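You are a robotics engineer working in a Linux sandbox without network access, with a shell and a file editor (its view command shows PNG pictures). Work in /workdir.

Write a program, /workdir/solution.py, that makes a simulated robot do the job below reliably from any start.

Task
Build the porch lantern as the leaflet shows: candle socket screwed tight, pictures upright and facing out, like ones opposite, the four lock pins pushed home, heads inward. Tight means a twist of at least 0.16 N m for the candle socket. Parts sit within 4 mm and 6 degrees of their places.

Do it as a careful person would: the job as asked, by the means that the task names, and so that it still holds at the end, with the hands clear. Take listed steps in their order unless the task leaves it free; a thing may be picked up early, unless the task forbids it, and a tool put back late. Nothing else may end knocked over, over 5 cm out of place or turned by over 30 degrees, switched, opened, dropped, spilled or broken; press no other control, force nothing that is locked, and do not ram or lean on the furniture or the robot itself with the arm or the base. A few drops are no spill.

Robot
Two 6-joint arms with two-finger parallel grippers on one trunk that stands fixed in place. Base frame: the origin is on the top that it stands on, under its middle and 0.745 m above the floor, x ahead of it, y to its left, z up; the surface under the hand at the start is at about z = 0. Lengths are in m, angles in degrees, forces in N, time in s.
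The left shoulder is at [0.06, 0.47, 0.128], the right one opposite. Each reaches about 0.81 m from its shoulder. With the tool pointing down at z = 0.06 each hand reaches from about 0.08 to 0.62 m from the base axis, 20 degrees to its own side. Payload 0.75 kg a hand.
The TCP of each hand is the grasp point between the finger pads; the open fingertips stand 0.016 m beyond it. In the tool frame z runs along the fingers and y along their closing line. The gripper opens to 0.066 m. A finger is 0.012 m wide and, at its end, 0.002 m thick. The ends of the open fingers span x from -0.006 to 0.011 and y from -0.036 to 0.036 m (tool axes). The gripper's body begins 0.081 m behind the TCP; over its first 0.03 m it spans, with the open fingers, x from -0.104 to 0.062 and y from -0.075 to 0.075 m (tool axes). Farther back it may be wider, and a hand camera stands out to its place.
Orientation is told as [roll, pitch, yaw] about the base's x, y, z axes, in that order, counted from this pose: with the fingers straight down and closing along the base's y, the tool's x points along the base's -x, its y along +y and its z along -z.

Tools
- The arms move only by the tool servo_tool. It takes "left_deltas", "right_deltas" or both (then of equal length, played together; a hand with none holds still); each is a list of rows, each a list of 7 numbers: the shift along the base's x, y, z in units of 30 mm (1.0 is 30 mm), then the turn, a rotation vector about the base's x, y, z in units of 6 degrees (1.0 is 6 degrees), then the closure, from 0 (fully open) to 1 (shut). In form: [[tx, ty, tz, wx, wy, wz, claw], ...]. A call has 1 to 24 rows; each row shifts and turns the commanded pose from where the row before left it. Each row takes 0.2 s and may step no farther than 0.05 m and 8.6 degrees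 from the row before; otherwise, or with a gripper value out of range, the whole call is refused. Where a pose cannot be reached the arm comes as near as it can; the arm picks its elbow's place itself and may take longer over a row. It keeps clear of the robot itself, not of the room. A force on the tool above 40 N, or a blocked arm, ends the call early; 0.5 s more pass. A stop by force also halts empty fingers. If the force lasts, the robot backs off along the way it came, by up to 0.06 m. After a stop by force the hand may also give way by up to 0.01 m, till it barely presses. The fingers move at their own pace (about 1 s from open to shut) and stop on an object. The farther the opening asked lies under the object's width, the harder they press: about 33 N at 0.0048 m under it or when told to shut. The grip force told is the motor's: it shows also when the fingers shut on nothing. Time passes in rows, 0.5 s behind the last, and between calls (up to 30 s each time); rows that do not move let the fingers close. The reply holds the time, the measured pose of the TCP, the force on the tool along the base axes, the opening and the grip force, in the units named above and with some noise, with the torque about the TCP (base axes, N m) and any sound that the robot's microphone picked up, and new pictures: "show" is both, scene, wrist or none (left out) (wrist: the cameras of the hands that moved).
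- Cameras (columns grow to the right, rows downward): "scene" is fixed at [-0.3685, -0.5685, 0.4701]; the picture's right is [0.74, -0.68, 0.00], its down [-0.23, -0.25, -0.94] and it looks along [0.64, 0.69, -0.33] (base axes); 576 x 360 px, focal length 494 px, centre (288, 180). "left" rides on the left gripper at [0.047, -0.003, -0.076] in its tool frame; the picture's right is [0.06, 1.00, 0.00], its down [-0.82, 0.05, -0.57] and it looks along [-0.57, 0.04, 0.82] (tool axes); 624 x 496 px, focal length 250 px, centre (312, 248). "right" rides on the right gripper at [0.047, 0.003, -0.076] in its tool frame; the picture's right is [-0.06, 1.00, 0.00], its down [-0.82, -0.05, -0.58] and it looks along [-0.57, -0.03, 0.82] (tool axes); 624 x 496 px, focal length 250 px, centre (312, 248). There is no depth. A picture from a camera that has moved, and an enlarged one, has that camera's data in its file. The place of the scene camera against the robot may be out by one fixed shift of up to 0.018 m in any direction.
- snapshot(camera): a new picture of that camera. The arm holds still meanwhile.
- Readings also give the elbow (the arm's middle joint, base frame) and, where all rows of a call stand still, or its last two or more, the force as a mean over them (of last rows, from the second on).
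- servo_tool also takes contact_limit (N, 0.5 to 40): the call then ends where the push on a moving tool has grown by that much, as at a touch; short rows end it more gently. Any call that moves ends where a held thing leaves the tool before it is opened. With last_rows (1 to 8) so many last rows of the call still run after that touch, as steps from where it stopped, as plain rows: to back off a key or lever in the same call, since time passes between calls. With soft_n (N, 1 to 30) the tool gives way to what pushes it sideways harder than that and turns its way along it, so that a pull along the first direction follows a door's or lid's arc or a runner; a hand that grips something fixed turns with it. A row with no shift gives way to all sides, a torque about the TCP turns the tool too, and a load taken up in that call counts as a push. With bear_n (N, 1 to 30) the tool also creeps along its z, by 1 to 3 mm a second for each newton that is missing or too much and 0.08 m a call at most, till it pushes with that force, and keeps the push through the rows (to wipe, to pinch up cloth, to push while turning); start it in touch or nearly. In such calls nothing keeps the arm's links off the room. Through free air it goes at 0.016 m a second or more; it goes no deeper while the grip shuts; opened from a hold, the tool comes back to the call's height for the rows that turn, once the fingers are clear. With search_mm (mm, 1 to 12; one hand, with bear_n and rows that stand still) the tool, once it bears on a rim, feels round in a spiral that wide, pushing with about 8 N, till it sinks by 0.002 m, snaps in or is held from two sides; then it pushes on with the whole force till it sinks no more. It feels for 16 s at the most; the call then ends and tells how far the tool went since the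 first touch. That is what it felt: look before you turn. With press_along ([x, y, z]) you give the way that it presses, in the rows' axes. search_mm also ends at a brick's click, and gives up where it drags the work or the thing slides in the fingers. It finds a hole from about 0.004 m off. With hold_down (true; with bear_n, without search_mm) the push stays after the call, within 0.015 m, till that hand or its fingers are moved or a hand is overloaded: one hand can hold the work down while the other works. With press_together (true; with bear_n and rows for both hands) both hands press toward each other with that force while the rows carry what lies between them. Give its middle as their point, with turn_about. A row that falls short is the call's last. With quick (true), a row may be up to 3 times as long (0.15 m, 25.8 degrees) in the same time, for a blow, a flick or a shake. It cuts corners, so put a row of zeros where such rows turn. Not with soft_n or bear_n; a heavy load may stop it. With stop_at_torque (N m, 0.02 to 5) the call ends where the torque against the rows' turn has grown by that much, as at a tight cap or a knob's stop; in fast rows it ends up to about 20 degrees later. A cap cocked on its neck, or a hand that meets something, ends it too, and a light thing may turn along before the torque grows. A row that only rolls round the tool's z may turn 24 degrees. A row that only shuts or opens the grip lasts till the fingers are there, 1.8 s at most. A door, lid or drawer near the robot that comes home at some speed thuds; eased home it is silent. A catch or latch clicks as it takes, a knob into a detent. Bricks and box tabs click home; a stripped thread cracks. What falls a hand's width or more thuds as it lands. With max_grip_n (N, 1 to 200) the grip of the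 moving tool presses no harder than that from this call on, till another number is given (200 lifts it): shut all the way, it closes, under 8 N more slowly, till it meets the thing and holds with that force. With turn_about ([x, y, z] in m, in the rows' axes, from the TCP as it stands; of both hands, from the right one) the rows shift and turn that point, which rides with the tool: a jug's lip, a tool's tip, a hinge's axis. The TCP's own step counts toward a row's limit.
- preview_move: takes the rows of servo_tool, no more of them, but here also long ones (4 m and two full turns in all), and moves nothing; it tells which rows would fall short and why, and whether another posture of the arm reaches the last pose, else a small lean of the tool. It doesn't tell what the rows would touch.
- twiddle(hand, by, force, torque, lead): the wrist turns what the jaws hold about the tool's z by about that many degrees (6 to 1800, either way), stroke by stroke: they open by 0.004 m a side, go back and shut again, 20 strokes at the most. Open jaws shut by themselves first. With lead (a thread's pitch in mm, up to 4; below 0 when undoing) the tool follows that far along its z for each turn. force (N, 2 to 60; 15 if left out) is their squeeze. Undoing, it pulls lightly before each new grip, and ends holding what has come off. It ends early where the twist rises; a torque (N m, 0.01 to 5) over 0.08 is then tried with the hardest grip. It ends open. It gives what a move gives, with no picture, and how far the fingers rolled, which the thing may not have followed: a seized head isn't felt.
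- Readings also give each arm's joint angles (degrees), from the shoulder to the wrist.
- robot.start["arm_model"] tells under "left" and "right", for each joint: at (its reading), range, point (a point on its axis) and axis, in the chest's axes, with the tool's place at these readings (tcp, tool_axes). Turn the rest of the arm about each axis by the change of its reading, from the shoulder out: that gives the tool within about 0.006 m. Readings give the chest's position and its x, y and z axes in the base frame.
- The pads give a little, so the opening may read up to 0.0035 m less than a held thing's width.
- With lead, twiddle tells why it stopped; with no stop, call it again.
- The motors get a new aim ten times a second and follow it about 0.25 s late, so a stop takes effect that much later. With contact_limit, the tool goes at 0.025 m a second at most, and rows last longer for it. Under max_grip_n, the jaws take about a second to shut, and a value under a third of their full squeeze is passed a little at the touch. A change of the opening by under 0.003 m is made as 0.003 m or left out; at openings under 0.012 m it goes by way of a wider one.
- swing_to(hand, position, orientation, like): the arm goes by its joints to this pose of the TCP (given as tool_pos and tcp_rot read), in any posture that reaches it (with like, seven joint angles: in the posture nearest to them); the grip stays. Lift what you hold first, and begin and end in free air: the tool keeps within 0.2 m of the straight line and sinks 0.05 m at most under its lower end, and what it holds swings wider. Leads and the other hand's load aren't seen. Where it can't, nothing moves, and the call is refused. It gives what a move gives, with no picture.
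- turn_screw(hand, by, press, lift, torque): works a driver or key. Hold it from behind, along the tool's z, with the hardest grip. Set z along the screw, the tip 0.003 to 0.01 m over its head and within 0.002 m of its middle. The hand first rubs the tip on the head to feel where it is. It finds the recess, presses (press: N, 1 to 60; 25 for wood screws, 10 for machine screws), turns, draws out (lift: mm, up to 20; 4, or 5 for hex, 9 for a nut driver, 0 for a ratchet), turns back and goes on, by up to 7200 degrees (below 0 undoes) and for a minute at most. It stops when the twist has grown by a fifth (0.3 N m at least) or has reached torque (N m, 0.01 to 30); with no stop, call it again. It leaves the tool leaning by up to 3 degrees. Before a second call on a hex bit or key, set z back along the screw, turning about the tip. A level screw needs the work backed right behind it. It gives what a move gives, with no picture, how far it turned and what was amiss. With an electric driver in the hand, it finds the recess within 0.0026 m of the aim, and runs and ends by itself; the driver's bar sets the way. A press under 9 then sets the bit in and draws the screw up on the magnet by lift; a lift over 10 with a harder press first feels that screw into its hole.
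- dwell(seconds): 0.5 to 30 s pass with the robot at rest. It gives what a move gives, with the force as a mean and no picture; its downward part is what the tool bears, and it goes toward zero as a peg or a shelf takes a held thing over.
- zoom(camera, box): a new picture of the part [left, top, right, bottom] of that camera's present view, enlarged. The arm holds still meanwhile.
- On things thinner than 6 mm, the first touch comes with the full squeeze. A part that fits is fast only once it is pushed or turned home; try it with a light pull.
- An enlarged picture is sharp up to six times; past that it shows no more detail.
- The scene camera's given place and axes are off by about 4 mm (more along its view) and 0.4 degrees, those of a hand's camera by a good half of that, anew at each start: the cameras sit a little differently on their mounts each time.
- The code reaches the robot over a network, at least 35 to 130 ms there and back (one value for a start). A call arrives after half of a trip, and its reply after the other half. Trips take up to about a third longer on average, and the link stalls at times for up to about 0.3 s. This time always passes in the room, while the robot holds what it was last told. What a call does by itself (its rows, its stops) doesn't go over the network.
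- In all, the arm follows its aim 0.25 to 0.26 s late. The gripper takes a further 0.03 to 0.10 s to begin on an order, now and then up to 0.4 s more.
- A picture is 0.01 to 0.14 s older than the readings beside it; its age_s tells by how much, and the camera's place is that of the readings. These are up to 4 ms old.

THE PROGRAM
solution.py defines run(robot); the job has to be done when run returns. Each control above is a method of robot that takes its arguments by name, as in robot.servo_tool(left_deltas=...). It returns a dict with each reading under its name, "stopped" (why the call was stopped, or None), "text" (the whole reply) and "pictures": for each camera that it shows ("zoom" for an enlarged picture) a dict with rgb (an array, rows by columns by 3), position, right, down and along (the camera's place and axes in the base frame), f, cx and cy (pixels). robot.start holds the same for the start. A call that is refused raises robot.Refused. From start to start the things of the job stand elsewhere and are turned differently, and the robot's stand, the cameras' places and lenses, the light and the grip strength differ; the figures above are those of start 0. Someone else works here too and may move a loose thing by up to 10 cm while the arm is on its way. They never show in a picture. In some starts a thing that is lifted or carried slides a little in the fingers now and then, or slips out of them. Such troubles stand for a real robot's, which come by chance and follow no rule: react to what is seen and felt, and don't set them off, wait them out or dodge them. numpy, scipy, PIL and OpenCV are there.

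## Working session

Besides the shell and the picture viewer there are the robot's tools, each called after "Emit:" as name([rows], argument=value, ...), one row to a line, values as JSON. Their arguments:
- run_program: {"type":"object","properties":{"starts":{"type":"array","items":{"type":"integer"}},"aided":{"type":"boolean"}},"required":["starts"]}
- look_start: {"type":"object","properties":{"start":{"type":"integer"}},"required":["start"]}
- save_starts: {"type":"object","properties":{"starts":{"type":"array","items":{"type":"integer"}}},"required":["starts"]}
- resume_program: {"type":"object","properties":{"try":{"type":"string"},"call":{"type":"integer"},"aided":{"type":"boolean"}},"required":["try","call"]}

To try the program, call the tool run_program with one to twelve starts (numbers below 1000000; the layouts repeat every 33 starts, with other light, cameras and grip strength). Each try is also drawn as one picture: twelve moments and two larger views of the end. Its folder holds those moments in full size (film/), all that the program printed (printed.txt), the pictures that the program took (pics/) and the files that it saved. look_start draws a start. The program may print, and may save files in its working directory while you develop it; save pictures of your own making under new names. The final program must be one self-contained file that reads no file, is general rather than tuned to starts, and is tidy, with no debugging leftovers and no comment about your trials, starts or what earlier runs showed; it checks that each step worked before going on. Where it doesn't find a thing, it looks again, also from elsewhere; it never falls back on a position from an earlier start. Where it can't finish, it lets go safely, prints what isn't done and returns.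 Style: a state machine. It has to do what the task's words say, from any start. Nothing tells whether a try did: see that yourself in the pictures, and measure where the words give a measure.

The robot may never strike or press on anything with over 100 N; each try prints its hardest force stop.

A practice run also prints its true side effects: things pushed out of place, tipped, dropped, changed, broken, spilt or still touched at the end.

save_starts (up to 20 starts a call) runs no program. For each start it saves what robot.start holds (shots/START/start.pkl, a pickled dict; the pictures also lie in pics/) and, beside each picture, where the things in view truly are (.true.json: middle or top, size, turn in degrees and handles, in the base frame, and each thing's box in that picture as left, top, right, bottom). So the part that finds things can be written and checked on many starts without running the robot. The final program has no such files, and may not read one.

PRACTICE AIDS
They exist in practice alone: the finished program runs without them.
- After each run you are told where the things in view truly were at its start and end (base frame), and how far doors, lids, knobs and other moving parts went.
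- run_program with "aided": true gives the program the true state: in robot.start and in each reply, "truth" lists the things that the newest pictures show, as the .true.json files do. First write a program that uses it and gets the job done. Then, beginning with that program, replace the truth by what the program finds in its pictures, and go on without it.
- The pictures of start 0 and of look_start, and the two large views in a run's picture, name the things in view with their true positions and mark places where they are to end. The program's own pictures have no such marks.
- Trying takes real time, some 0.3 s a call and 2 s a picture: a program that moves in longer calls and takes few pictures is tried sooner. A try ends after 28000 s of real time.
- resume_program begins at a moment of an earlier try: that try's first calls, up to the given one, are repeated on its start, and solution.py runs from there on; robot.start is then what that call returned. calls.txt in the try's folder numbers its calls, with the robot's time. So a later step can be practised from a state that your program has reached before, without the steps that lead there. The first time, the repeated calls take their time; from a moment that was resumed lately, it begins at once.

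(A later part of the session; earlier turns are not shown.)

```bash
cd /workdir; cat src/d_world.py src/e_arm.py
```

```text
# ---------------------------------------------------------------- the estimate of the world

WORK_AREA = np.array([[-0.06, -0.42], [0.68, 0.74]])
TRUSTED, DOUBTED = 0.75, 0.4


class Node:
    """A frame whose pose on its parent is part of the estimate."""

    def __init__(self, world, parent, local, covariance):
        self.world, self.parent, self.local = world, parent, local
        self.block = world.enrol(self)
        self.forget(covariance)

    def pose(self):
        return self.local if self.parent is None else self.parent.pose() @ self.local

    def own_motion(self):
        return adjoint(self.pose())

    def jacobian(self):
        """The frame's motion in the base frame for a change of each estimated number."""
        result = np.zeros((6, len(self.world.covariance))) if self.parent is None \
            else self.parent.jacobian()
        result[:, self.block] += self.own_motion()
        return result

    def correct(self, step):
        self.local = self.local @ small_pose(step)

    def forget(self, covariance):
        """Drops what is known about the pose and starts anew from a covariance."""
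        self.world.covariance[self.block] = self.world.covariance[:, self.block] = 0
        self.loosen(covariance)

    def loosen(self, covariance):
        self.world.covariance[self.block, self.block] += covariance

    def fade(self, keep, covariance):
        """Lets a passing error decay towards zero and a new one take its place."""
        self.local = blend(np.eye(4), self.local, keep)
        self.world.covariance[self.block] *= keep
        self.world.covariance[:, self.block] *= keep
        self.loosen((1 - keep ** 2) * covariance)


class Linkage(Node):
    """An arm's joints; the estimated numbers are the offsets of their readings."""

    def __init__(self, world, shoulder, covariance):
        super().__init__(world, shoulder, None, covariance)
        self.readings, self.offsets = np.zeros(6), np.zeros(6)

    def pose(self):
        return self.parent.pose() @ forward(self.readings + self.offsets)

    def own_motion(self):
        return adjoint(self.parent.pose()) @ joint_twists(self.readings + self.offsets)

    def correct(self, step):
        self.offsets = self.offsets + step


class Camera(Node):
    """A camera on a hand or in the room."""

    def __init__(self, world, name, parent, local, covariance, data):
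        super().__init__(world, parent, local, covariance)
        self.name, self.lens, self.table_colours = name, Lens(data), []


class Body(Node):
    """A thing on the table, in a holder, in a hand or in the lantern.

    Its agreement is the share of its edges, and of those of its load, that showed in the last pictures.
    """

    def __init__(self, world, name, shape):
        super().__init__(world, None, np.eye(4), np.zeros((6, 6)))
        self.name, self.shape = name, shape
        self.known, self.seat, self.sunk, self.fast = False, None, 0.0, False
        self.kind, self.votes, self.slack, self.last_place = None, np.zeros(4), None, None
        self.agreement, self.origin = TRUSTED, None

    def put(self, parent, where, covariance, slack=None):
        """Sets the body at a pose in the base frame, from now on riding on a parent.

        The slack is the covariance of the shifts that it may make there unnoticed.
        """
        self.parent, self.known, self.slack = parent, True, covariance if slack is None else slack
        self.local = where if parent is None else inverse(parent.pose()) @ where
        self.agreement = TRUSTED
        self.forget(covariance)

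    def root(self):
        """The body on the table, or in a hand, that carries this one."""
        return self.parent.root() if isinstance(self.parent, Body) else self

    def load(self):
        return [body for body in self.world.bodies if body.known and body is not self and body.root() is self]

    def miss(self):
        """Notes that the body did not show, so that it and its carrier are sought."""
        self.agreement = self.root().agreement = 0.0

    def unseat(self):
        if self.seat:
            self.seat.body = None
        self.seat, self.fast, self.sunk = None, False, 0.0

    def lose(self):
        """Notes that the body is no longer where it was."""
        self.unseat()
        self.parent, self.local, self.known, self.last_place = None, self.pose(), False, self.middle()

    def middle(self):
        return apply(self.pose(), self.shape.centre)

    def corners(self):
        return apply(self.pose(), self.shape.corners)


class World:
    """Kalman filter over the calibration of arms and cameras and the poses of all bodies."""

    def __init__(self):
        self.nodes, self.bodies, self.arms = [], [], []
        self.covariance = np.zeros((0, 0))
        self.floor, self.area = 0.0, WORK_AREA.copy()

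    def enrol(self, node):
        self.nodes.append(node)
        self.covariance = np.pad(self.covariance, (0, 6))
        return slice(len(self.covariance) - 6, len(self.covariance))

    def add(self, name, shape):
        self.bodies.append(Body(self, name, shape))
        return self.bodies[-1]

    def sensitivity(self, observer, body):
        """How a body moves against another frame, in its own axes, with each estimated number."""
        return adjoint(inverse(body.pose())) @ (body.jacobian() - observer.jacobian())

    def doubt(self, observer, body):
        rows = self.sensitivity(observer, body)
        return rows @ self.covariance @ rows.T

    def solids(self, skip=()):
        """Pose, shape and owner of everything that takes up room."""
        found = [(body.pose(), body.shape, body) for body in self.bodies if body.known]
        found += [(where, shape, arm) for arm in self.arms for where, shape in arm.solids()]
        found.append((np.eye(4), TRUNK, self))
        return [solid for solid in found if solid[2] not in skip]

    def screen(self, camera, where, skip=()):
        """A test of which points, given in a camera's frame, are hidden from it at a pose."""
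        own = [arm for arm in self.arms if arm.camera is camera]
        view = inverse(where)
        solids = [(view @ frame, shape, 0.5 * MM if isinstance(owner, Body) else 3 * MM)
                  for frame, shape, owner in self.solids([*skip, *own])]
        solids += [(inverse(camera.local) @ frame, FINGER, 2.5 * MM)
                   for arm in own for frame in finger_poses(arm.opening)]
        centres = np.array([apply(frame, shape.centre) for frame, shape, _ in solids])
        radii = np.array([shape.radius + margin for _, shape, margin in solids])

        def hidden(points):
            result = np.zeros(len(points), bool)
            share = np.clip(centres @ points.T / (points ** 2).sum(1), 0, 1)
            near = norm(centres[:, None] - share[..., None] * points, axis=2) < radii[:, None]
            for index in np.flatnonzero(near.any(1)):
                frame, shape, margin = solids[index]
                back, some = inverse(frame), near[index] & ~result
                result[some] = shape.blocks(apply(back, points[some]), back[:3, 3], margin)
            return result
        return hidden

    def fit(self, picture, body, pinned=None, slack=0, load=()):
        """Fits a body, with a load, near its expected place; `pinned` says to how many pixels that is right."""
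        camera, where = picture.camera.pose(), body.pose()
        screen = self.screen(picture.camera, camera, [body, *load])
        shape = Group([(inverse(where) @ member.pose(), member.shape) for member in (body, *load)])
        return fit_shape(picture, shape, inverse(camera) @ where, self.doubt(picture.camera, body) + slack,
                         lambda points, relative: screen(apply(relative, points)), pinned)

    def track(self, picture, body, load=()):
        """Fits a body that may have shifted, by a little or by its whole slack; tells also whether it has."""
        fit, shifted = self.fit(picture, body, load=load), 0
        for share, gain in ((1 / 16, 0.06), (1, 0.13)):
            if fit and (fit.support < 0.75 or fit.surprise > 4):
                wide = self.fit(picture, body, slack=share * body.slack, load=load)
                if wide and wide.good and wide.count > max(25, 0.75 * fit.count) \
                        and wide.merit > max(fit.merit + gain, 0.55):
                    fit, shifted = wide, share
        body.loosen(shifted * body.slack)
        if fit and body.parent is None:
            body.agreement += (fit.support - body.agreement) * fit.count / (fit.count + 80)
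        return fit, shifted > 0

    def absorb(self, camera, body, fit):
        """Corrects the whole estimate with one fit."""
        damping = np.linalg.inv(np.eye(6) + fit.information @ spread(0.12, 0.08))
        information, gradient = damping @ fit.information, damping @ fit.gradient
        total = np.zeros(len(self.covariance))
        for _ in range(4):
            rows = self.sensitivity(camera, body)
            miss = difference(inverse(camera.pose()) @ body.pose(), fit.relative)
            shared = self.covariance @ rows.T
            gain = shared @ np.linalg.inv(np.eye(6) + information @ rows @ shared)
            step = gain @ (information @ (miss + rows @ total) + gradient) - total
            total += step
            for node in self.nodes:
                node.correct(step[node.block])
            if np.abs(step).max() < 2e-3:
                break
        self.covariance -= gain @ information @ shared.T
        self.covariance = (self.covariance + self.covariance.T) / 2

    def measure(self, picture, bodies, watched):
        """Fits bodies in a picture, one after another; gives the fit of each that shows.

        What stands on the table is tracked with its load; of the rest, only the watched bodies are tracked.
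        """
        carriers, fits = [body for body in bodies if body.parent is None and body.load()], {}
        for body in carriers:
            fit, shifted = self.track(picture, body, body.load())
            if shifted:
                self.absorb(picture.camera, body, fit)
        for body in bodies:
            tracked = body not in carriers and (body.parent is None or body in watched)
            fit = self.track(picture, body)[0] if tracked else self.fit(picture, body)
            if fit:
                fits[body] = fit
                if fit.good:
                    self.absorb(picture.camera, body, fit)
        return fits


# ---------------------------------------------------------------- the arms

WIDEST = 0.066
PLAY = np.array([0.16, 0.40, 0.37, 0.15, 0.17, 0.10]) * DEG
BACKLASH = 9 * MM
MOST_STEERING = 14 * MM
FELT_FORCE = 3.0
JOINT_OFFSETS = np.diag((np.array([1.5, 1.5, 1.5, 4, 3, 4]) * DEG) ** 2)
SHOULDER_MOUNT = spread(6, 0.3)
CAMERA_MOUNT = spread(2.5, 0.25)
STRAY = spread(0.4, 0.14)


def camera_pose(data):
    left, _, right = np.linalg.svd(np.array([data['right'], data['down'], data['along']]).T)
    return pose(data['position'], left @ right)


class Arm:
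    """One arm: its calibration, its readings and its moves. Joint angles are as they are read."""

    def __init__(self, world, link, name):
        self.world, self.link, self.name = world, link, name
        self.side = 1 if name == 'left' else -1
        self.nominal = pose((0.06, self.side * 0.47, 0.128))
        self.shoulder = Node(world, None, self.nominal, SHOULDER_MOUNT)
        self.linkage = Linkage(world, self.shoulder, JOINT_OFFSETS)
        self.tool = Node(world, self.linkage, np.eye(4), STRAY)
        start = link.robot.start
        self.mount = inverse(self.read_pose(start)) @ camera_pose(start['pictures'][name])
        self.camera = Camera(world, name, self.tool, self.mount, CAMERA_MOUNT, start['pictures'][name])
        self.command = inverse(self.nominal) @ self.read_pose(start)
        self.closure, self.sag = 0.0, np.zeros(6)
        self.held, self.grip, self.way, self.pushes = None, None, np.zeros(3), []
        self.read(start)
        world.arms.append(self)

    @property
    def joints(self):
        return self.linkage.readings

    def doubt_calibration(self):
        self.shoulder.forget(SHOULDER_MOUNT)
        self.linkage.forget(JOINT_OFFSETS)
        self.tool.forget(STRAY)
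        self.camera.forget(CAMERA_MOUNT)
        self.shoulder.local, self.camera.local = self.nominal, self.mount

    def read_pose(self, reply):
        rotation = Rotation.from_euler('xyz', reply[self.name + '_tcp_rot'], degrees=True)
        return pose(reply[self.name + '_tool_pos'], rotation.as_matrix() @ TOOL_DOWN)

    def read(self, reply):
        self.opening = reply[self.name + '_grip_width']
        self.force = np.array(reply[self.name + '_wrist_force'])
        self.torque = np.array(reply[self.name + '_ft_torque'])
        self.stand_at(self.read_pose(reply))

    def stand_at(self, read_pose):
        self.set_joints(solve_joints(inverse(self.nominal) @ read_pose))

    def set_joints(self, joints):
        self.tool.fade(np.exp(-norm(joints - self.joints) / 0.8), STRAY)
        self.linkage.readings = joints

    def pose(self):
        return self.tool.pose()

    def pose_at(self, joints):
        return self.shoulder.local @ forward(joints + self.linkage.offsets) @ self.tool.local

    def joints_for(self, tool):
        wanted = inverse(self.shoulder.local) @ tool @ inverse(self.tool.local)
        return solve_joints(wanted) - self.linkage.offsets

    def room(self, joints):
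        """How far the joints are from their nearest limit; negative beyond it."""
        bend = np.maximum(joints[..., 2] + min(self.linkage.offsets[2], 0) - CRANK, 0)
        wrist = np.sqrt(UPPER ** 2 + FOREARM ** 2 + 2 * UPPER * FOREARM * np.cos(bend))
        return np.minimum(np.minimum(joints - JOINT_LOW, JOINT_HIGH - joints).min(-1), (STRETCH - wrist) / 0.1)

    def solids(self, joints=None, opening=None):
        joints = self.joints if joints is None else joints
        upper, fore, tool = (self.shoulder.local @ link
                             for link in links(joints + self.linkage.offsets))
        tool = tool @ self.tool.local
        fingers = finger_poses(self.opening if opening is None else opening)
        return [(tool @ finger, FINGER) for finger in fingers] + \
            [(tool, PALM), (fore, FOREARM_LINK), (upper, UPPER_LINK)]

    def row(self, aim):
        """The servo row that takes the commanded pose to an aim; shifts count in 0.1 mm."""
        joints = solve_joints(aim)
        if ((joints < JOINT_STOPS[0]) | (joints > JOINT_STOPS[1])).any():
            aim = forward(np.clip(joints, *JOINT_STOPS))
        shift = (aim[:3, 3] - self.command[:3, 3]).round(4)
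        rotation = turn_vector(aim[:3, :3] @ self.command[:3, :3].T)
        self.command = pose(self.command[:3, 3] + shift, aim[:3, :3])
        return [float(value) for value in (*shift / 0.03, *rotation / (6 * DEG), self.closure)]

    def rows(self, aims, pace):
        """Rows through joint aims, none longer than the pace allows."""
        rows, last = [], solve_joints(self.command)
        for aim in np.clip(aims, *JOINT_STOPS):
            step = difference(forward(last), forward(aim))
            count = int(max(norm(step[:3]) / pace, norm(step[3:]) / (pace * 3),
                            np.abs(aim - last).max() / (pace * 3.5))) + 1
            rows += [self.row(forward(last + (aim - last) * (k + 1) / count)) for k in range(count)]
            last = aim
        return rows

    def send(self, rows, **options):
        """Plays servo rows; gives the reason if they were stopped."""
        for first in range(0, len(rows), 24):
            reply = self.link.call('servo_tool', **{self.name + '_deltas': rows[first:first + 24]},
                                   **options)
            if reply['stopped']:
                self.command = forward(self.joints - self.sag)
                return reply['stopped']
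            if 'out of reach' in reply['text']:
                self.anchor()
                return 'out of reach'
        return None

    def follow(self, path, pace=0.03, free=True, **options):
        """Moves through joint angles, leading each joint by its sag and its friction.

        In free air the miss at the end corrects the estimate of the sag.
        """
        aims, last, lead, self.way = [], self.joints, np.zeros(6), np.zeros(3)
        for joints in path:
            moving = np.abs(joints - last) > 0.02 * DEG
            lead = np.where(moving, PLAY * np.sign(joints - last), lead)
            last = np.where(moving, joints, last)
            aims.append(joints + lead - self.sag)
        stopped = self.send(self.rows(aims + aims[-1:], pace), **options)
        if free and not stopped:
            miss = np.clip(self.joints - path[-1], -0.6 * DEG, 0.6 * DEG)
            self.sag = np.clip(self.sag + 0.5 * miss * (lead != 0), -1.2 * DEG, 1.2 * DEG)
        return stopped

    def anchor(self):
        """Sets the commanded pose anew, to the one that keeps the tool where it is."""
        joints = np.clip(self.joints - self.sag, *JOINT_STOPS)
        read = self.nominal @ forward(joints)
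        angles = Rotation.from_matrix(read[:3, :3] @ TOOL_DOWN).as_euler('xyz', degrees=True)
        with contextlib.suppress(Refusal):
            self.link.call('swing_to', hand=self.name, position=read[:3, 3].tolist(), orientation=angles.tolist())
            self.command = forward(joints)

    def advance(self, goal, points, way, step, guided=0.0, patience=10 * MM, most=np.inf):
        """Moves along a way in short steps and steers points that ride on the tool towards their goals.

        Over the last stretch, which is `guided` by the work, small misses are let be. Gives what is left of
        the way, once the tool is there, or has met a force in the last `patience` of its command, or pushes
        by `most` harder than it did when it set out along this way.
        """
        riding, sent, lefts, steered = apply(inverse(goal), points), [0.0], [], np.zeros(3)
        takeup, self.pushes = (0.0, self.pushes) if way @ self.way > 0.8 else (BACKLASH, [])
        self.way = way

        def stalled():
            forces = self.pushes[-len(sent):]
            pushing = forces[-1] - np.interp(sent[-1] - patience, sent, forces) > FELT_FORCE
            stretch = patience if pushing else 2 * patience
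            progress = np.interp(sent[-1] - stretch, sent, lefts) - lefts[-1]
            return sent[-1] - takeup > stretch and progress < 0.15 * stretch

        while True:
            places = apply(self.pose(), riding)
            miss = (points - places).mean(0)
            left = miss @ way
            lefts.append(left)
            self.pushes.append(-self.force @ way)
            jammed = len(self.pushes) > 9 and min(self.pushes[-2:]) > max(np.median(self.pushes[3:8]), FELT_FORCE) + most
            if left < min(step / 3, 1.2 * MM) or jammed or stalled():
                return left
            rotation = shortened(turn_vector(goal @ inverse(self.pose())), (0.25 if left > guided else 1.5) * DEG)
            rotation = limited(0.6 * rotation, 4 * DEG)
            aside = shortened(miss - left * way, 0 if left > guided else 1.5 * MM)
            steering = limited(steered + limited(0.7 * aside, 5 * MM), MOST_STEERING) - steered
            shift, steered = steering + way * min(step, max(left, 1.5 * MM)), 0.95 * (steered + steering)
            sent.append(sent[-1] + shift @ way)
            shift += np.cross(rotation, self.pose()[:3, 3] - places.mean(0))
            aim = pose(self.command[:3, 3] + shift, turn(rotation) @ self.command[:3, :3])
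            if self.send([self.row(aim), self.row(aim)]):
                return left

    def shift(self, offset, step=5 * MM):
        """Moves the tool, and what it holds, straight by an offset, with little drift to the sides."""
        goal = pose(offset) @ self.pose()
        point = goal @ self.held.local if self.held else goal
        return self.advance(goal, point[None, :3, 3], offset / norm(offset), step, patience=20 * MM)

    def relax(self):
        """Takes back what the command lies beyond the tool."""
        self.follow([self.joints], free=False)

    def bear_down(self, depth):
        """Lowers the command under the tool, which then presses with about a newton for each millimetre."""
        self.relax()
        aim = raised(self.command, -depth)
        self.send([self.row(blend(self.command, aim, 0.5)), self.row(aim)])

    def roll(self, angle, step, **options):
        """Turns the last joint alone, keeping the push of the others."""
        count = int(abs(angle) / step) + 1
        rows = [self.row(self.command @ pose(rotation=rot_z(angle / count))) for _ in range(count)]
        return self.send(rows, **options)

    def twist(self):
        """The torque with which the work resists a turn about the tool's z, as a mean of readings."""
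        readings = []
        for _ in range(3):
            self.send([self.row(self.command)] * 2)
            readings.append(-self.torque @ self.pose()[:3, 2])
        return np.mean(readings)

    def close_along(self, wide, narrow, offset):
        """Closes the fingers from one opening to another while the tool shifts."""
        self.set_opening(wide)
        start, count, rows = self.command, int((wide - narrow) / (3.2 * MM)) + 1, []
        for share in np.arange(1, count + 1) / count:
            self.closure = float(1 - (wide + (narrow - wide) * share) / WIDEST)
            rows += [self.row(pose(offset * share) @ start) for _ in range(2)]
        self.send(rows)

    def set_opening(self, opening, **options):
        self.closure = float(np.clip(1 - opening / WIDEST, 0, 1))
        rows = [[0.0] * 6 + [self.closure]] * 3
        self.link.call('servo_tool', **{self.name + '_deltas': rows}, **options)


class Link:
    """The calls to the robot; each reply brings the arms' readings up to date."""

    def __init__(self, robot, world):
        self.robot, self.world = robot, world

    def call(self, name, **arguments):
        try:
            reply = getattr(self.robot, name)(**arguments)
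        except self.robot.Refused as refusal:
            raise Refusal(f'{name} was refused: {refusal}') from refusal
        for arm in self.world.arms:
            if arm.name + '_tool_pos' in reply:
                arm.read(reply)
        for arm in self.world.arms:
            if arm.held and arm.opening < arm.grip.width - 3 * MM:
                body, arm.held = arm.held, None
                body.lose()
                raise StepFailed(f'the {body.name} slipped out of the {arm.name} hand')
        return reply
```

```bash
cd /workdir; cat src/c_vision.py; cat dev/fake.py dev/plan.py dev/build.sh dev/load.py dev/truth.py dev/ed.py; ls
```

```text
# ---------------------------------------------------------------- pictures

BINS = 8
OPPONENT = np.array([[1 / 3, 1 / 3, 1 / 3], [1.2, -1.2, 0], [0.5, 0.5, -1]], np.float32)


class Lens:
    """The pinhole model of a picture."""

    def __init__(self, data):
        self.focal = data['f']
        self.centre = np.array([data['cx'], data['cy']]) - 0.5
        self.size = np.array(np.shape(data['rgb'])[1::-1])

    def project(self, points):
        """Pixels of points in the camera's frame; points behind it land far outside."""
        depth = points[..., 2:]
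        pixels = points[..., :2] / np.maximum(depth, 0.005) * self.focal + self.centre
        return np.where(depth > 0.005, pixels, -1e4)

    def contains(self, pixels, border=3):
        return ((pixels > border) & (pixels < self.size - 1 - border)).all(-1)


class Picture(Lens):
    """One camera picture with the edge measurements that are made in it."""

    def __init__(self, data, camera=None):
        super().__init__(data)
        self.camera, self.rgb, self.maps = camera, np.asarray(data['rgb'])[..., :3], {}
        self.channels = cv2.GaussianBlur(self.rgb.astype(np.float32), (0, 0), 0.7) @ OPPONENT.T

    def edge_map(self, level):
        """Edge strength by direction, pooled over blocks of `level` pixels."""
        if 0 not in self.maps:
            dx, dy = (cv2.Sobel(self.channels, -1, *order) / 4 for order in ((1, 0), (0, 1)))
            xx, yy, xy = (dx * dx).sum(2), (dy * dy).sum(2), (dx * dy).sum(2)
            light = cv2.blur(self.channels[..., 0], (5, 5)) + 25
            strength = np.clip((np.sqrt(xx + yy) / light - 0.03) / 0.15, 0, 1)
            angle = np.arctan2(2 * xy, xx - yy) / 2
            self.maps[0] = [strength * np.cos(angle - np.float32(k * np.pi / BINS)) ** 12
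                            for k in range(BINS)]
        if level not in self.maps:
            layers = []
            for layer in self.maps[0]:
                layer = cv2.dilate(layer, np.ones((level | 1, level | 1)))
                layer = cv2.resize(layer, None, fx=1 / level, fy=1 / level,
                                   interpolation=cv2.INTER_AREA)
                layer = cv2.GaussianBlur(layer, (0, 0), 1.2) - 0.7 * cv2.blur(layer, (11, 11))
                layers.append(np.pad(layer, 1))
            self.maps[level] = np.array(layers)
        return self.maps[level]

    def edge_score(self, pixels, normals, level):
        """How well an edge of the given direction shows at each pixel."""
        layers = self.edge_map(level)
        bins = np.round(np.arctan2(normals[..., 1], normals[..., 0]) / np.pi * BINS).astype(int)
        cells = np.clip((pixels + 0.5) / level + 1, 0, np.array(layers.shape[:0:-1]) - 1).astype(int)
        return layers[bins % BINS, cells[..., 1], cells[..., 0]]

    def edges_near(self, pixels, normals, reach):
        """Offsets and strengths of the edges met along each normal."""
        steps = np.arange(-np.ceil(reach) - 2, np.ceil(reach) + 2.1, 0.5)
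        tangents = normals[:, ::-1] * [1, -1]
        rows = []
        for side in (-2, -1, 0, 1, 2):
            grid = (pixels + side * tangents)[:, None] + normals[:, None] * steps[:, None]
            rows.append(cv2.remap(self.channels, grid.astype(np.float32), None, cv2.INTER_CUBIC,
                                  borderMode=cv2.BORDER_REPLICATE))
        profile = np.mean(rows, 0)
        slope = norm(profile[:, 4:] - profile[:, :-4], axis=2)
        slant = norm((rows[3] + rows[4] - rows[0] - rows[1])[:, 3:-3] / 3, axis=2)
        light = (profile[:, 5:-1, 0] + profile[:, 1:-5, 0]) / 2 + 25
        before, middle, after = slope[:, :-2], slope[:, 1:-1], slope[:, 2:]
        peak = (middle > before) & (middle >= after)
        offsets = steps[3:-3] + 0.25 * (before - after) / np.minimum(before - 2 * middle + after, -1e-6)
        strength = np.clip(((middle - slant) / light - 0.02) / 0.06, 0, 1)
        return np.where(peak, offsets, 0), strength * peak


class EdgeSamples:
    """Points on the visible edges of a shape, and how they move in the picture with its pose."""

    def __init__(self, picture, shape, relative, hidden):
        eye = inverse(relative)[:3, 3]
        lines = shape.contours(eye)
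        length = norm(lines[:, 1] - lines[:, 0], axis=1)
        depth = np.maximum(apply(relative, lines)[..., 2].mean(1), 0.04)
        ends = picture.project(apply(relative, lines))
        span = np.minimum(norm(ends[:, 1] - ends[:, 0], axis=1), length / depth * picture.focal)
        points, index = along(lines, span / 6)
        keep = picture.contains(picture.project(apply(relative, points)))
        keep[keep] = ~(shape.blocks(points[keep], eye, -0.2 * MM) | hidden(points[keep]))
        self.points, index = points[keep], index[keep]
        self.repeats = np.maximum(np.round(span / 6) * np.clip(10 * MM / length, 1 / 3, None), 1)[index]
        seen = apply(relative, self.points)
        self.pixels = picture.project(seen)
        self.scale = picture.focal / seen[:, 2]
        rays = np.zeros((len(seen), 2, 3))
        rays[:, 0, 0] = rays[:, 1, 1] = 1
        rays[:, :, 2] = -seen[:, :2] / seen[:, 2:]
        shifts = rays @ relative[:3, :3] * self.scale[:, None, None]
        self.motion = np.concatenate([shifts, np.cross(self.points[:, None], shifts)], axis=2)
        tangents = (shifts @ (lines[index, 1] - lines[index, 0])[..., None])[..., 0]
        self.normals = tangents[:, ::-1] * [1, -1] / (norm(tangents, axis=1, keepdims=True) + 1e-12)
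        self.across = (self.normals[:, None] @ self.motion)[:, 0]

    def __len__(self):
        return len(self.points)

    def doubt(self, covariance):
        """Typical standard deviation of the edges' places, in pixels."""
        return np.sqrt(np.percentile(((self.across @ covariance) * self.across).sum(1), 80))


class Fit:
    """A shape's pose in a camera's frame, found from the edges near a first guess."""

    def __init__(self, picture, shape, expected, covariance, hidden, guess):
        self.relative, self.support, self.count, self.merit = guess, 0.0, 0, -np.inf
        stiffness = np.linalg.inv(covariance + spread(0.05, 0.02))
        for widths in ((3, 2.2, 1.6, 1.2, 1), (1.4, 1, 1)):
            samples = EdgeSamples(picture, shape, self.relative, lambda p: hidden(p, self.relative))
            if len(samples) < 10:
                return
            tolerance = np.hypot(0.6, 0.2 * MM * samples.scale)
            variance = 0.4 ** 2 + (0.2 * MM * samples.scale) ** 2 * samples.repeats
            offsets, strength = picture.edges_near(samples.pixels, samples.normals,
                                                   min(2.5 * widths[0] * tolerance.max(), 14))
            pull, step = stiffness @ difference(self.relative, expected), np.zeros(6)
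            for width in widths:
                miss = (offsets - (samples.across @ step)[:, None]) / (width * tolerance[:, None])
                match = strength * np.exp(-miss ** 2 / 2)
                total = match.sum(1) + 1e-9
                weighted = samples.across.T * (total / (total + 0.3) / variance)
                self.information = weighted @ samples.across
                self.gradient = weighted @ ((match * offsets).sum(1) / total)
                step = np.linalg.solve(self.information + stiffness, self.gradient + pull)
            self.gradient = self.gradient - self.information @ step
            self.relative = self.relative @ small_pose(step)
        self.samples, self.matches = samples, match.max(1)
        self.support, self.count = self.matches.mean(), len(samples)
        offset = difference(expected, self.relative)
        self.surprise = np.sqrt(offset @ stiffness @ offset)
        self.merit = self.support - 0.008 * self.surprise ** 2
        self.good = self.support > 0.45 + 2 / self.count and self.surprise < 6


def first_guesses(picture, samples, covariance, count=3):
    """Pose offsets within a covariance at which the edges match best, coarse to fine."""
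    doubt = samples.doubt(covariance)
    if doubt < 1.5:
        return []
    some = np.linspace(0, len(samples) - 1, min(len(samples), 140)).astype(int)
    pixels, normals = samples.pixels[some], samples.normals[some]
    motion, across = samples.motion[some], samples.across[some]
    root = np.linalg.cholesky(covariance + spread(0.01, 0.01))
    gains, axes = np.linalg.eigh((across @ root).T @ (across @ root) / len(some))
    draws = RANDOM.normal(size=(2500, 6)) * 1.3
    levels = [level for level in (8, 4, 2) if doubt > 2.5 * level or level == 2] + [2, 1]
    for level in levels:
        moved = pixels + (motion @ (root @ draws.T)).transpose(2, 0, 1)
        score = picture.edge_score(moved, normals, level).mean(1) - 0.002 * (draws ** 2).sum(1)
        order = np.argsort(-score)[:400]
        places, leaders = draws[order] @ (across @ root).T, []
        free = np.ones(len(order), bool)
        while free.any() and len(leaders) < 12:
            first = free.argmax()
            leaders.append(draws[order[first]])
            free &= np.sqrt(((places - places[first]) ** 2).mean(1)) > 1.5 * level
        jitter = np.minimum(0.6, 0.8 * level / np.sqrt(np.maximum(gains, 1e-9)))
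        draws = np.repeat(leaders, 100, axis=0)
        draws += RANDOM.normal(size=draws.shape) * jitter @ axes.T * RANDOM.random((len(draws), 1))
    return [root @ leader for leader in leaders[:count]]


def fit_shape(picture, shape, expected, covariance, hidden, pinned=None):
    """The best fit of a shape near its expected pose, or None where too little of it shows."""
    samples = EdgeSamples(picture, shape, expected, lambda points: hidden(points, expected))
    if len(samples) < 10:
        return None
    if pinned:
        hold = samples.across.T @ samples.across / len(samples) * 4 / pinned ** 2
        covariance = np.linalg.inv(np.linalg.inv(covariance + spread(0.05, 0.02)) + hold)
    guesses = [np.zeros(6)] + first_guesses(picture, samples, covariance)
    fits = [Fit(picture, shape, expected, covariance, hidden, expected @ small_pose(guess))
            for guess in guesses]
    best = max(fits, key=lambda fit: fit.merit)
    return best if best.count else None


exec(open('/workdir/dev/load.py').read())
sys.path.insert(0,'/workdir/dev')
from truth import things
class FakeRobot:
    Refused=KeyError
    def __init__(s,k): s.start=pickle.load(open(f'/workdir/shots/{k}/start.pkl','rb'))
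def fake(k):
    job=Job(FakeRobot(k));T=things(k);S=spread(.5,.3);used=set()
    K={'lantern base':'base','battery candle':'candle','grooved post':'post','lock pin':'pin','maple panel':'panel','pine panel':'panel','lantern frame':'frame','candle socket':'socket','panel holder':'panel holder','post holder':'post holder'}
    for t in T:
        n=K.get(t['name'])
        if not n: continue
        b=next((b for b in job.world.bodies if b.name==n and not b.known),None)
        if b is None: continue
        c=np.array(t['centre']);c[2]=t['foot_top_z'][0]
        b.put(None,pose(c,rot_z(t['yaw']*DEG+np.pi*(n=='pin')))@pose({'post':(0,0,.022),'pin':(-.006,0,0)}.get(n,(0,0,0))),S)
        b.sunk={'post':.022,'panel':.018}.get(n,0);b.kind=t['name'].split()[0]
    P=[p for p in job.posts if p.known]
    if not job.holder.known and P: job.holder.put(None,pose(np.mean([p.pose()[:3,3] for p in P],0)*(1,1,0),P[0].pose()[:3,:3]),S)
    P=[p for p in job.panels if p.known]
    if not job.rack.known and P: job.rack.put(None,pose(np.mean([p.pose()[:3,3] for p in P],0)*(1,1,0),P[0].pose()[:3,:3]),S)
    job.leaflet.put(None,pose((max(.56,max(b.corners()[:,0].max() for b in job.world.bodies if b.known and -.14<b.middle()[1]<.3)+.045),.08,0)),S)
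    return job
def built(k,shift=(0,0)):
    job=fake(k);b=job.base;b.local=pose((*shift,0))@b.local
    for c,p in enumerate(job.posts): p.put(b,post_seat(b,c).home(),spread(.5,.3))
    for c,p in enumerate(job.panels): p.put(b,panel_seat(b,job.posts,c).home(),spread(.5,.3))
    job.frame.put(b,frame_seat(b,job.posts,0).home(),spread(.5,.3));job.socket.known=job.candle.known=False
    return job
exec(open('/workdir/dev/fake.py').read())
S=spread(.5,.3);D['quiet']=1
d=lambda m:f"{m.arm.name[0]}{m.grip.lean}"+(f"s{m.short*1e3:.0f}" if m.short else '')+('P' if isinstance(m.grip,Pinch) else '')
@wrap(Planner,'best')
def _(old,s):
    r=old(s);D['c']=r[0];D['tries']=D.get('tries',0)+1;return r
def do(job,bodies,seats,out):
    bodies=[b for b in bodies if b.known and b.seat is None];s=''
    if not bodies: out.append('-');return
    for rep in range(5):
        D['tries']=0;m=plan_move(job.world,bodies,seats,0)
        for a in job.world.arms: a.held=None
        if m is None: s+='NONE';m=Move(bodies[0],None,None,seats[0]);break
        if not rep: s=f"{D['c']:.1f}"+'!'*(D['tries']-1)+':'
        if m.then:
            s+=d(m)+'>';bodies=[m.body];a=m.then.arm;a.held,a.grip=m.body,m.then.grip;m.body.put(a.tool,a.pose()@inverse(a.grip.pose),S);continue
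        if m.seat.parent is None: s+=f"{d(m)}T";m.body.put(None,m.seat.home(),S);m.body.sunk=0;continue
        s+=d(m);break
    else: s+='LOOP';m.seat=seats[0]
    m.body.put(m.seat.parent,m.seat.home(),S);m.body.seat=m.seat
    if m.body.shape is PIN and m.short:
        p=Planner(job.world,[m.body],[m.seat]).finish(m.seat,m.short);s+='/'+(d(p) if p else 'NOPINCH')
    out.append(s)
    return m
for k in eval(sys.argv[1]):
    job=fake(k);out=[];t=time.time();b=job.base
    W=lambda:norm(apply(b.pose(),rectangle(PITCH,PITCH,0)*MM)[:,None,:2]-np.array([a.nominal[:2,3] for a in job.world.arms]),axis=2).min(1).max()
    out.append('W%.0f'%(W()*1e3))
    for x in [job.socket,job.candle,*job.pins]:
        if not x.known: job.passed.add(x)
    while (m:=job.room_making_move()):
        out.append('%s:%s%s'%(nm(m.body),d(m),((m.seat.home()-m.body.pose())[:2,3]*1e3).round()));m.body.local=m.seat.home()
    out.append('W%.0f'%(W()*1e3))
    if len(sys.argv)>2: print(k,' '.join(out),f'{time.time()-t:.0f}s',flush=True);continue
    do(job,[job.socket],socket_seats(b),out)
    if not job.socket.known: job.socket.put(b,socket_seats(b)[0].home(),S)
    do(job,[job.candle],candle_seats(job.socket),out);out.append('|')
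    seats=[post_seat(b,c) for c in range(4)];posts=[None]*4;free=list(seats)
    for _ in range(4):
        m=do(job,job.posts,free,out)
        if m: posts[seats.index(m.seat)]=m.body;free.remove(m.seat)
    if None in posts: print(k,' '.join(out));continue
    out.append('|');q=int(np.argmin([Planner(job.world,[job.frame],[frame_seat(b,posts,q),frame_seat(b,posts,q+2)]).best()[0] for q in (0,1)])) if job.frame.known else 0
    for kind,qq in(('maple',q),('pine',1-q)):
        free=[panel_seat(b,posts,s) for s in(qq,qq+2)]
        for _ in range(2):
            m=do(job,[p for p in job.panels if getattr(p,'kind','')==kind],free,out)
            if m: free.remove(m.seat)
    out.append('|');do(job,[job.frame],[frame_seat(b,posts,q),frame_seat(b,posts,q+2)],out);out.append('|')
    if not job.frame.known: job.frame.put(b,frame_seat(b,posts,q).home(),S)
    free=[pin_seat(p) for p in posts]
    for i,p in enumerate(job.pins):
        if not p.known: p.put(None,pose((.3,.6,0)),S)
    for _ in range(4):
        m=do(job,job.pins,free,out)
        if m: free.remove(m.seat)
    print(k,(b.pose()[:2,3]*1e3).round().astype(int),'%.0f'%(yaw_of(b.pose())/DEG%90),' '.join(out),f'{time.time()-t:.0f}s',flush=True)
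import resource;print(resource.getrusage(0).ru_maxrss/1e3,'MB')
#!/bin/bash
# usage: build.sh [resume pkl|-] [stop expr over s,name] ; dev build with harness
cd /workdir; R=${1:--}; [ "$R" = "-" ] && R=None || R="'/workdir/$R'"
S=$(python - <<'PY'
import re
t=open('/workdir/src/z_job.py').read()
print([m for m in re.findall(r"    def (\w+)\(self\):",t) if f"'{m}'" in t])
PY
)
{ cat src/*.py dev/dbg.py; echo "RESUME=$R"; echo "STOP=lambda s,name: ${2:-False}"; echo "STATES=$S"; [ -f dev/extra.py ] && cat dev/extra.py; } > solution.py
python -c "exec(open('/workdir/solution.py').read());print(STATES)"
import sys,os
os.chdir('/workdir')
import glob
exec(''.join(open(f).read() for f in sorted(glob.glob('/workdir/src/*.py')))+open('/workdir/dev/dbg.py').read(),globals())
import json,numpy as np
def things(s):
    th={}
    for c in ('scene','left','right'):
        for t in json.load(open(f'/workdir/shots/{s}/pics/000_{c}.true.json'))['things']: th[(t['name'],tuple(t['centre']))]=t
    return list(th.values())
def sub(f,a,b):
    f='/workdir/'+(f if '/' in f else 'src/'+f);s=open(f).read(); assert s.count(a)==1,(f,s.count(a),a); open(f,'w').write(s.replace(a,b))
def between(f,a,b,new):
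    f='/workdir/'+(f if '/' in f else 'src/'+f);s=open(f).read(); assert s.count(a)==1,(f,s.count(a),a); i=s.index(a);j=s.index(b,i+1) if b else len(s); open(f,'w').write(s[:i]+new+s[j:])
dev
pics
runs
shots
solution.py
src
start0
```

```bash
cd /workdir; cat dev/dbg.py; cat dev/lg.sh dev/exlib.py; ls dev runs | head -80; cat dev/extra.py 2>/dev/null
```

```text
# ================= dev harness =================
import pickle,io,os,time,traceback,sys
cv2.setNumThreads(1)
np.set_printoptions(precision=2,suppress=True,linewidth=200)
G=globals();D=dict(n=0,pic=0,job=None,truth=None,t=0,t0=time.time())
class Pk(pickle.Pickler):
    def persistent_id(s,o):
        if isinstance(o,(Shape,Pattern)) or (isinstance(o,type) and G.get(o.__name__) is o):
            for k,v in G.items():
                if v is o: return k
            for k,v in PATTERNS.items():
                if v is o: return 'PATTERNS["%s"]'%k
                if v.shape is o: return 'PATTERNS["%s"].shape'%k
        if isinstance(o,Picture): return 'None'
        if isinstance(o,Grip):
            for sh,gs in GRIPS.items():
                if o in gs: return 'GRIPS[%s][%d]'%(s.persistent_id(sh),gs.index(o))
        if o is D.get('robot',D): return 'D.get("robot")'
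class Up(pickle.Unpickler):
    def persistent_load(s,k): return eval(k,G)
def dump(o,f):
    with open(f,'wb') as h: Pk(h).dump(o)
def undump(f): return Up(open(f,'rb')).load()
def log(*a):
    if D.get('robot') is None: return print(f"[{D['n']} p{D['pic']}]",*a,flush=True)
    with open('log.txt','a') as h: print(f"[{D['n']} p{D['pic']} {D['t']:.0f}s]",*a,file=h)
def say(*a): log(*a);print(f"[{D['n']} {D['t']:.0f}s]",*a,flush=True)
def six(v): return np.r_[v[:3]*1e3,v[3:]/DEG].round(1)
def nm(b): return b.name.replace(' ','')+(str([x for x in b.world.bodies if x.name==b.name].index(b)) if b.name in('post','panel','pin') else '')
def wrap(cls,name):
    old=getattr(cls,name)
    def deco(f): setattr(cls,name,lambda *a,**k: f(old,*a,**k))
    return deco
def overlay(p):
    if not hasattr(p,'im'): p.im=cv2.resize((255*(p.rgb[:,:,::-1]/255.)**.75).astype(np.uint8),None,fx=1.5,fy=1.5,interpolation=cv2.INTER_CUBIC)
    return p.im
def show(im,fit,s=1.5):
    for u,n,m in zip(fit.samples.pixels,fit.samples.normals,fit.matches):
        t=np.array([n[1],-n[0]])*1.5;a,b=((u-t+.5)*s-.5)*16,((u+t+.5)*s-.5)*16
        cv2.line(im,tuple(a.astype(int)),tuple(b.astype(int)),(0 if fit.good else 255,int(255*min(1,2*m)),int(255*min(1,2-2*m))),1,cv2.LINE_AA,4)
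@wrap(Link,'call')
def _(old,s,name,**k):
    D['n']+=1;r=old(s,name,**k);D['t']=r.get('time',D['t']);D['reply']=r
    if r.get('truth'): D['truth']=r['truth']
    if r['stopped']: log('STOPPED',name,r['stopped'])
    snd=[l for l in r['text'].split('\n') if l.strip() and not l.startswith(('left_','right_','time','chest','stopped','left joints allow','right joints allow')) and 'stops so far' not in l and name not in('zoom','snapshot')]
    if snd: log(snd)
    return r
@wrap(Eyes,'shoot')
def _(old,s,*a,**k):
    p=old(s,*a,**k)
    if p is not None:
        D['pic']+=1;p.id=D['pic'];ok,enc=cv2.imencode('.png',p.rgb)
        dump((s.world,p.camera,dict(f=p.focal,cx=p.centre[0]+.5,cy=p.centre[1]+.5),enc),f'w{p.id:03d}.pkl');cv2.imwrite(f'o{p.id:03d}.jpg',overlay(p))
    return p
@wrap(World,'fit')
def _(old,s,p,b,*a,**k):
    e=inverse(p.camera.pose())@b.pose();f=old(s,p,b,*a,**k)
    if f:
        D.setdefault('fits',[]).append(f"{'G' if k.get('load') else ''}{nm(b)} {f.count} {f.support:.2f} s{f.surprise:.1f}{'' if f.good else ' BAD'} {norm((f.relative-e)[:3]@np.r_[f.samples.points.mean(0),1])*1e3:.1f}")
        if not D.get('inm'): log(p.camera.name,'fit',D['fits'].pop())
        if not k.get('load'): show(overlay(p),f)
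        if hasattr(p,'id'): cv2.imwrite(f'o{p.id:03d}.jpg',overlay(p))
    return f
@wrap(World,'measure')
def _(old,s,p,*a,**k):
    D['inm']=1;D['fits']=[];r=old(s,p,*a,**k);D['inm']=0;log(f'o{getattr(p,"id",0):03d}',p.camera.name,'z%.1f'%(p.focal/p.camera.lens.focal),'|'.join(D['fits']));return r
@wrap(World,'track')
def _(old,s,p,b,*a):
    n=len(D.setdefault('fits',[]));r=old(s,p,b,*a)
    if r[1]: D['fits'][-1]+=' JUMP'
    else: del D['fits'][n+1:]
    return r
def reload_pic(f):
    w,cam,d,enc=undump(f);d['rgb']=cv2.imdecode(enc,1);return w,Picture(d,cam)
def report(job):
    for a in job.world.arms: log(a.name,'off',a.linkage.offsets/DEG,'sh',six(difference(a.nominal,a.shoulder.local)),'cam',six(difference(a.mount,a.camera.local)))
    log('; '.join(f"{nm(b)} {(b.middle()*1e3).round().astype(int)} {yaw_of(b.pose())/DEG:.0f}" if b.known else nm(b)+' ???' for b in job.world.bodies))
@wrap(Arm,'follow')
def _(old,s,path,*a,**k):
    s.lastlead=np.sign(path[-1]-([s.joints]+[p for p in path if p is not path[-1]])[-1])*k.get('free',True);r=old(s,path,*a,**k);s.lastlead=np.zeros(6);g=s.pose_at(path[-1]);rp=D['reply']
    log(' mv',s.name[0],len(path),'' if k.get('free',True) else 'C','at',(s.pose()[:3,3]*1e3).round(1),'miss',((s.pose()-g)[:3,3]*1e3).round(1),(turn_vector(s.pose()@inverse(g))/DEG).round(1),'F',rp[s.name+'_wrist_force'],'Mz',rp[s.name+'_ft_torque'][2],'w',round(s.opening*1e3,1),'eq',((s.joints-path[-1])/DEG).round(1).tolist(),'sag',(s.sag/DEG).round(1).tolist());return r
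@wrap(Arm,'advance')
def _(old,s,goal,points,way,*a,**k):
    D['adv']=(s,apply(inverse(goal),points),points,way,[]);r=old(s,goal,points,way,*a,**k);o=D.pop('adv')[4]
    log(' adv',s.name[0],'left %.1f'%(r*1e3),'(lat|left|F)',' '.join(o),'rot',(turn_vector(s.pose()@inverse(goal))/DEG).round(1),'w',round(s.opening*1e3,1));return r
@wrap(Arm,'send')
def _(old,s,rows,**k):
    q0=s.joints;r=old(s,rows,**k)
    if 'adv' in D:
        _,ri,pt,way,o=D['adv'];e=pt-apply(s.pose(),ri);l=e@way;o.append('%.1f|%.1f|%.0f'%(norm(e-np.outer(l,way),axis=1).max()*1e3,l.mean()*1e3,-np.array(D['reply'][s.name+'_wrist_force'])@way))
    elif not r:
        with open('moves.txt','a') as h: print(s.side,int(bool(s.held)),len(rows),*np.r_[q0,s.joints,solve_joints(s.command),getattr(s,'lastlead',np.zeros(6))].round(5),file=h)
    return r
@wrap(Arm,'set_opening')
def _(old,s,o,**k):
    a=s.pose();r=old(s,o,**k);log(' grip',s.name[0],round(o*1e3,1),'->',round(s.opening*1e3,1),D['reply'][s.name+'_gripper_force'],'shift',((s.pose()-a)[:3,3]*1e3).round(1));return r
def dm(m): return f"{nm(m.body)} {m.arm.name} grip{GRIPS[m.body.shape].index(m.grip) if m.grip in GRIPS[m.body.shape] else ''} lean{m.grip.lean} {(m.grip.pose[:3,3]*1e3).round()} -> {m.seat and (m.seat.home()[:3,3]*1e3).round()} short{m.short*1e3:.0f}"+(' THEN '+dm(m.then) if m.then else '')
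@wrap(Planner,'best')
def _(old,s,*a,**k):
    t=time.process_time();r=old(s,*a,**k)
    if not D.get('quiet'): log('PLAN %.1f'%r[0],r[1] and dm(r[1]),'%.0fs'%(time.process_time()-t))
    return r
@wrap(Seat,'doubt')
def _(old,s,b):
    r=old(s,b);log(' doubt %.2f'%(norm(r)*1e3),'miss',((apply(b.pose(),s.keys)-s.targets())*1e3).round(1).tolist() if s.mates else '','inhand',six(difference(inverse(D['job'].move.grip.pose),b.local)));return r
DEFAULTS=dict(move=None,failures=0,setbacks=0,strokes=0)
@wrap(Arm,'twist')
def _(old,s):
    r=old(s);log(' twist %.3f j6 %.1f'%(r,s.joints[5]/DEG));return r
def upgrade(job):
    job.setbacks=0
    if 'PATCH' in G: PATCH(job)
@wrap(Job,'verify')
def _(old,s):
    b=s.move.body
    try: return old(s)
    finally:
        if b.seat: log('SEATED',nm(b),six(difference(b.seat.home(),b.pose())),'dd %.2f'%(b.seat.depth_doubt(b)*1e3),'fast',b.fast,'base',(s.base.pose()[:2,3]*1e3).round(1),'%.1f'%(yaw_of(s.base.pose())/DEG))
@wrap(Job,'feed')
def _(old,s,*a,**k):
    r=old(s,*a,**k)
    if s.move.seat.mates and s.state=='insert' and k.get('guided'): s.move.seat.doubt(s.move.body)
    return r
@wrap(Job,'survey')
def _(old,s):
    try: return old(s)
    finally: report(s)
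def run(robot):
    D['robot']=robot
    if RESUME:
        job,D['n'],D['pic']=undump(RESUME);job.link.robot=robot;upgrade(job)
    else: job=Job(robot)
    D['job']=job
    for name in STATES:
        @wrap(Job,name)
        def _(old,s,*a,name=name):
            if not a:
                dump((s,D['n'],D['pic']),f"s{D['n']:04d}_{name}.pkl");log('==',name,f"real {time.time()-D['t0']:.0f} cpu {time.process_time():.0f}")
                if name=='approach': log('MOVE',dm(s.move))
                if STOP(s,name): raise KeyboardInterrupt
            try: return old(s,*a)
            except StepFailed as e: log('FAILED',name,e);raise
            except ValueError: log('FAILED',traceback.format_exc());raise
    try: job.run()
    except KeyboardInterrupt: pass
    except Exception: log(traceback.format_exc());say(' '.join(l.strip() for l in traceback.format_exc().split('\n') if '^' not in l and '~' not in l)[-400:])
    report(job);dump((job,D['n'],D['pic']),'end.pkl');say(f"END {job.state} real {time.time()-D['t0']:.0f} cpu {time.process_time():.0f}")
#!/bin/bash
# lg.sh RUN from to pattern width
d=/workdir/runs/$1; [ -d $d ] || d=$(ls -d /workdir/runs/$1*|head -1)
awk -F'[[ ]' -v a=${2:-0} -v b=${3:-99999} '$2>=a && $2<=b' $d/log.txt | grep -E "${4:-.}" | uniq | cut -c1-${5:-260}
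import pickle
np.set_printoptions(precision=4,suppress=True,linewidth=200)
def unit(v): v=np.asarray(v,float); return v/np.linalg.norm(v)
def aim(direction,spin=0.0,ref=None):
    z=unit(direction)
    x=np.array(ref,float) if ref is not None else np.array([0,0,-1.])
    x=unit(x-z*(x@z)); return np.array([x,np.cross(z,x),z]).T@rz(np.radians(spin))
def dirv(az,tilt):
    a,t=np.radians([az,tilt]); return np.array([np.cos(a)*np.sin(t),np.sin(a)*np.sin(t),-np.cos(t)])
def tool(az,tilt,spin=0.0):
    return rz(np.radians(az))@ry(-np.radians(tilt))@DOWN@rz(np.radians(spin))
class X:
    def __init__(s,robot):
        s.r=robot;s.last=robot.start;s.cmd={h:read_pose(robot.start,h) for h in SIDE};s.claw={'left':0.,'right':0.};s.log=[]
    def call(s,name,tag='',**k):
        r=getattr(s.r,name)(**k)
        if 'left_tool_pos' in r: s.last=r
        s.log.append(dict(name=name,tag=tag,args=k,reply={a:b for a,b in r.items() if a!='pictures'},last={a:b for a,b in s.last.items() if a not in('pictures','arm_model')},cmd={h:c.copy() for h,c in s.cmd.items()},pics={c:{a:b for a,b in p.items() if a!='rgb'} for c,p in r['pictures'].items()}))
        if r['stopped']: print('STOP',tag,r['stopped'])
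        return r
    def path(s,h,Ts,tag='',**k):
        rows=[]
        for T in Ts:
            c=s.cmd[h];rows.append([*((T[:3,3]-c[:3,3])/.03),*(rv(T[:3,:3]@c[:3,:3].T)/np.radians(6)),s.claw[h]]);s.cmd[h]=T
        rows=[[float(v) for v in r] for r in rows]
        for i in range(0,len(rows),24):
            r=s.call('servo_tool',tag,**{h+'_deltas':rows[i:i+24]},**k)
            if r['stopped']: s.cmd[h]=read_pose(r,h);break
        return r
    def ok(s,h,T):
        q=ik(h,T); return q is not None and (q>LO+.02).all() and (q<HI-.02).all() and q[2]>.35
    def goto(s,h,T,tag='',**k):
        if not s.ok(h,T): print('unreachable',tag,h,T[:3,3],ik(h,T)); return None
        a,b=ik(h,s.cmd[h]),ik(h,T)
        for n in range(1,200):
            Ts=[fk(h,a+(b-a)*i/n) for i in range(n+1)]
            if all(np.linalg.norm(u[:3,3]-v[:3,3])<.04 and np.linalg.norm(rv(u[:3,:3].T@v[:3,:3]))<.14 for u,v in zip(Ts,Ts[1:])): break
        return s.path(h,Ts[1:]+[Ts[-1]]*2,tag,**k)
    def line(s,h,T,step=.02,tag='',still=1,**k):
        c=s.cmd[h];d=T[:3,3]-c[:3,3];w=rv(T[:3,:3]@c[:3,:3].T)
        n=max(1,int(np.ceil(max(np.linalg.norm(d)/step,np.linalg.norm(w)/.12))))
        return s.path(h,[pose(ex(w*i/n)@c[:3,:3],c[:3,3]+d*i/n) for i in range(1,n+1)]+[T]*still,tag,**k)
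    def grip(s,h,claw,**k):
        s.claw[h]=claw; return s.path(h,[s.cmd[h]]*2,'grip',**k)
    def snap(s,h,tag=''): return s.call('snapshot',tag,camera=h)
    def zoom(s,h,u,v,z,tag=''):
        W,H=(576,360) if h=='scene' else (624,496);w,hh=W/z,H/z
        l=float(np.clip(u-w/2,0,W-w));t=float(np.clip(v-hh/2,0,H-hh))
        return s.call('zoom',tag,camera=h,box=[l,t,l+w,t+hh])
    def save(s): pickle.dump(s.log,open('log.pkl','wb'))
CAL={'left':([.6,0,-.5,-1.8,-.7,-4.6],[-1.3,-1.1,.1],[.1,0,0],[-7.3,2.3,-2.4],[-.2,.2,0]),'right':([-1.6,0,-.4,6.7,-1.3,2.6],[3.1,3.9,.6],[.2,0,0],[-3.8,-8.1,-1.5],[.3,-.1,0])}
def _cal(h):
    o,ct,cr,bt,br=[np.array(v,float) for v in CAL[h]]
    return np.radians(o),pose(ex(np.radians(cr)),ct/1e3),pose(ex(np.radians(br)),shoulder(h)+bt/1e3)@pose(None,-shoulder(h))
def true_of(h,T):
    o,c,b=_cal(h);q=ik(h,T);return b@fk(h,q+o)@c
def read_of(h,T):
    o,c,b=_cal(h);q=ik(h,inv(b)@T@inv(c));return T if q is None else fk(h,q-o)
def campose(p):
    R=np.array([p['right'],p['down'],p['along']]).T;u,_,v=np.linalg.svd(R);return pose(u@v,p['position'])
def proj(p,C,X):
    Y=(X-C[:3,3])@C[:3,:3];return Y[...,:2]/Y[...,2:]*p['f']+[p['cx']-.5,p['cy']-.5]
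def zoom_at(x,h,P,z,tag=''):
    p=x.r.start['pictures'][h];M=inv(read_pose(x.r.start,h))@campose(p)
    u=proj(p,true_of(h,read_pose(x.last,h))@M,np.array(P,float));return x.zoom(h,u[0],u[1],z,tag)
def view(x,h,P,az,t,sp,d,z,tag='',via=.08):
    R=tool(az,t,sp);T=pose(R,np.array(P)-R[:,2]*d);U=T.copy();U[2,3]+=via
    if not x.ok(h,read_of(h,T)): print('unreach',tag,np.degrees(ik(h,T)) if ik(h,T) is not None else None);return
    if via and x.goto(h,read_of(h,U),tag) is None: return
    x.goto(h,read_of(h,T),tag)
    for k in np.atleast_1d(z): zoom_at(x,h,P,k,tag)
    if via: x.goto(h,read_of(h,U),tag)
dev:
a.png
b.png
b1.py
build.sh
c1.py
cal0.pkl
col.pkl
col.py
d_base.png
d_candle.png
d_frame.png
d_panel.png
d_pin.png
d_post.png
d_socket.png
dbg.py
dims.py
e1.py
e2.py
e3.py
e4.py
e5.py
e6.py
ed.py
ex2.py
exlib.py
extra_dims.py
fake.py
fit0.py
forces.py
fr.py
geo.py
kin.py
l1.png
l14.png
l23.png
lag.py
lay0.png
lay1.png
layouts.py
lf.sh
lg.sh
lint.py
load.py
m1.png
m2.png
mon.sh
mont.py
o1.txt
o2.txt
plan.py
reach.py
rect.py
t.py
top.py
truth.py
vis0.py
wide.py

runs:
002_start1
004_start0
005_start0
006_start0
007_start0
008_start0
009_start0
010_start0
011_start0
012_start0
013_start0
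014_start0
015_start0
016_start0
017_start0
018_start0
018_start1
018_start2
018_start3
```

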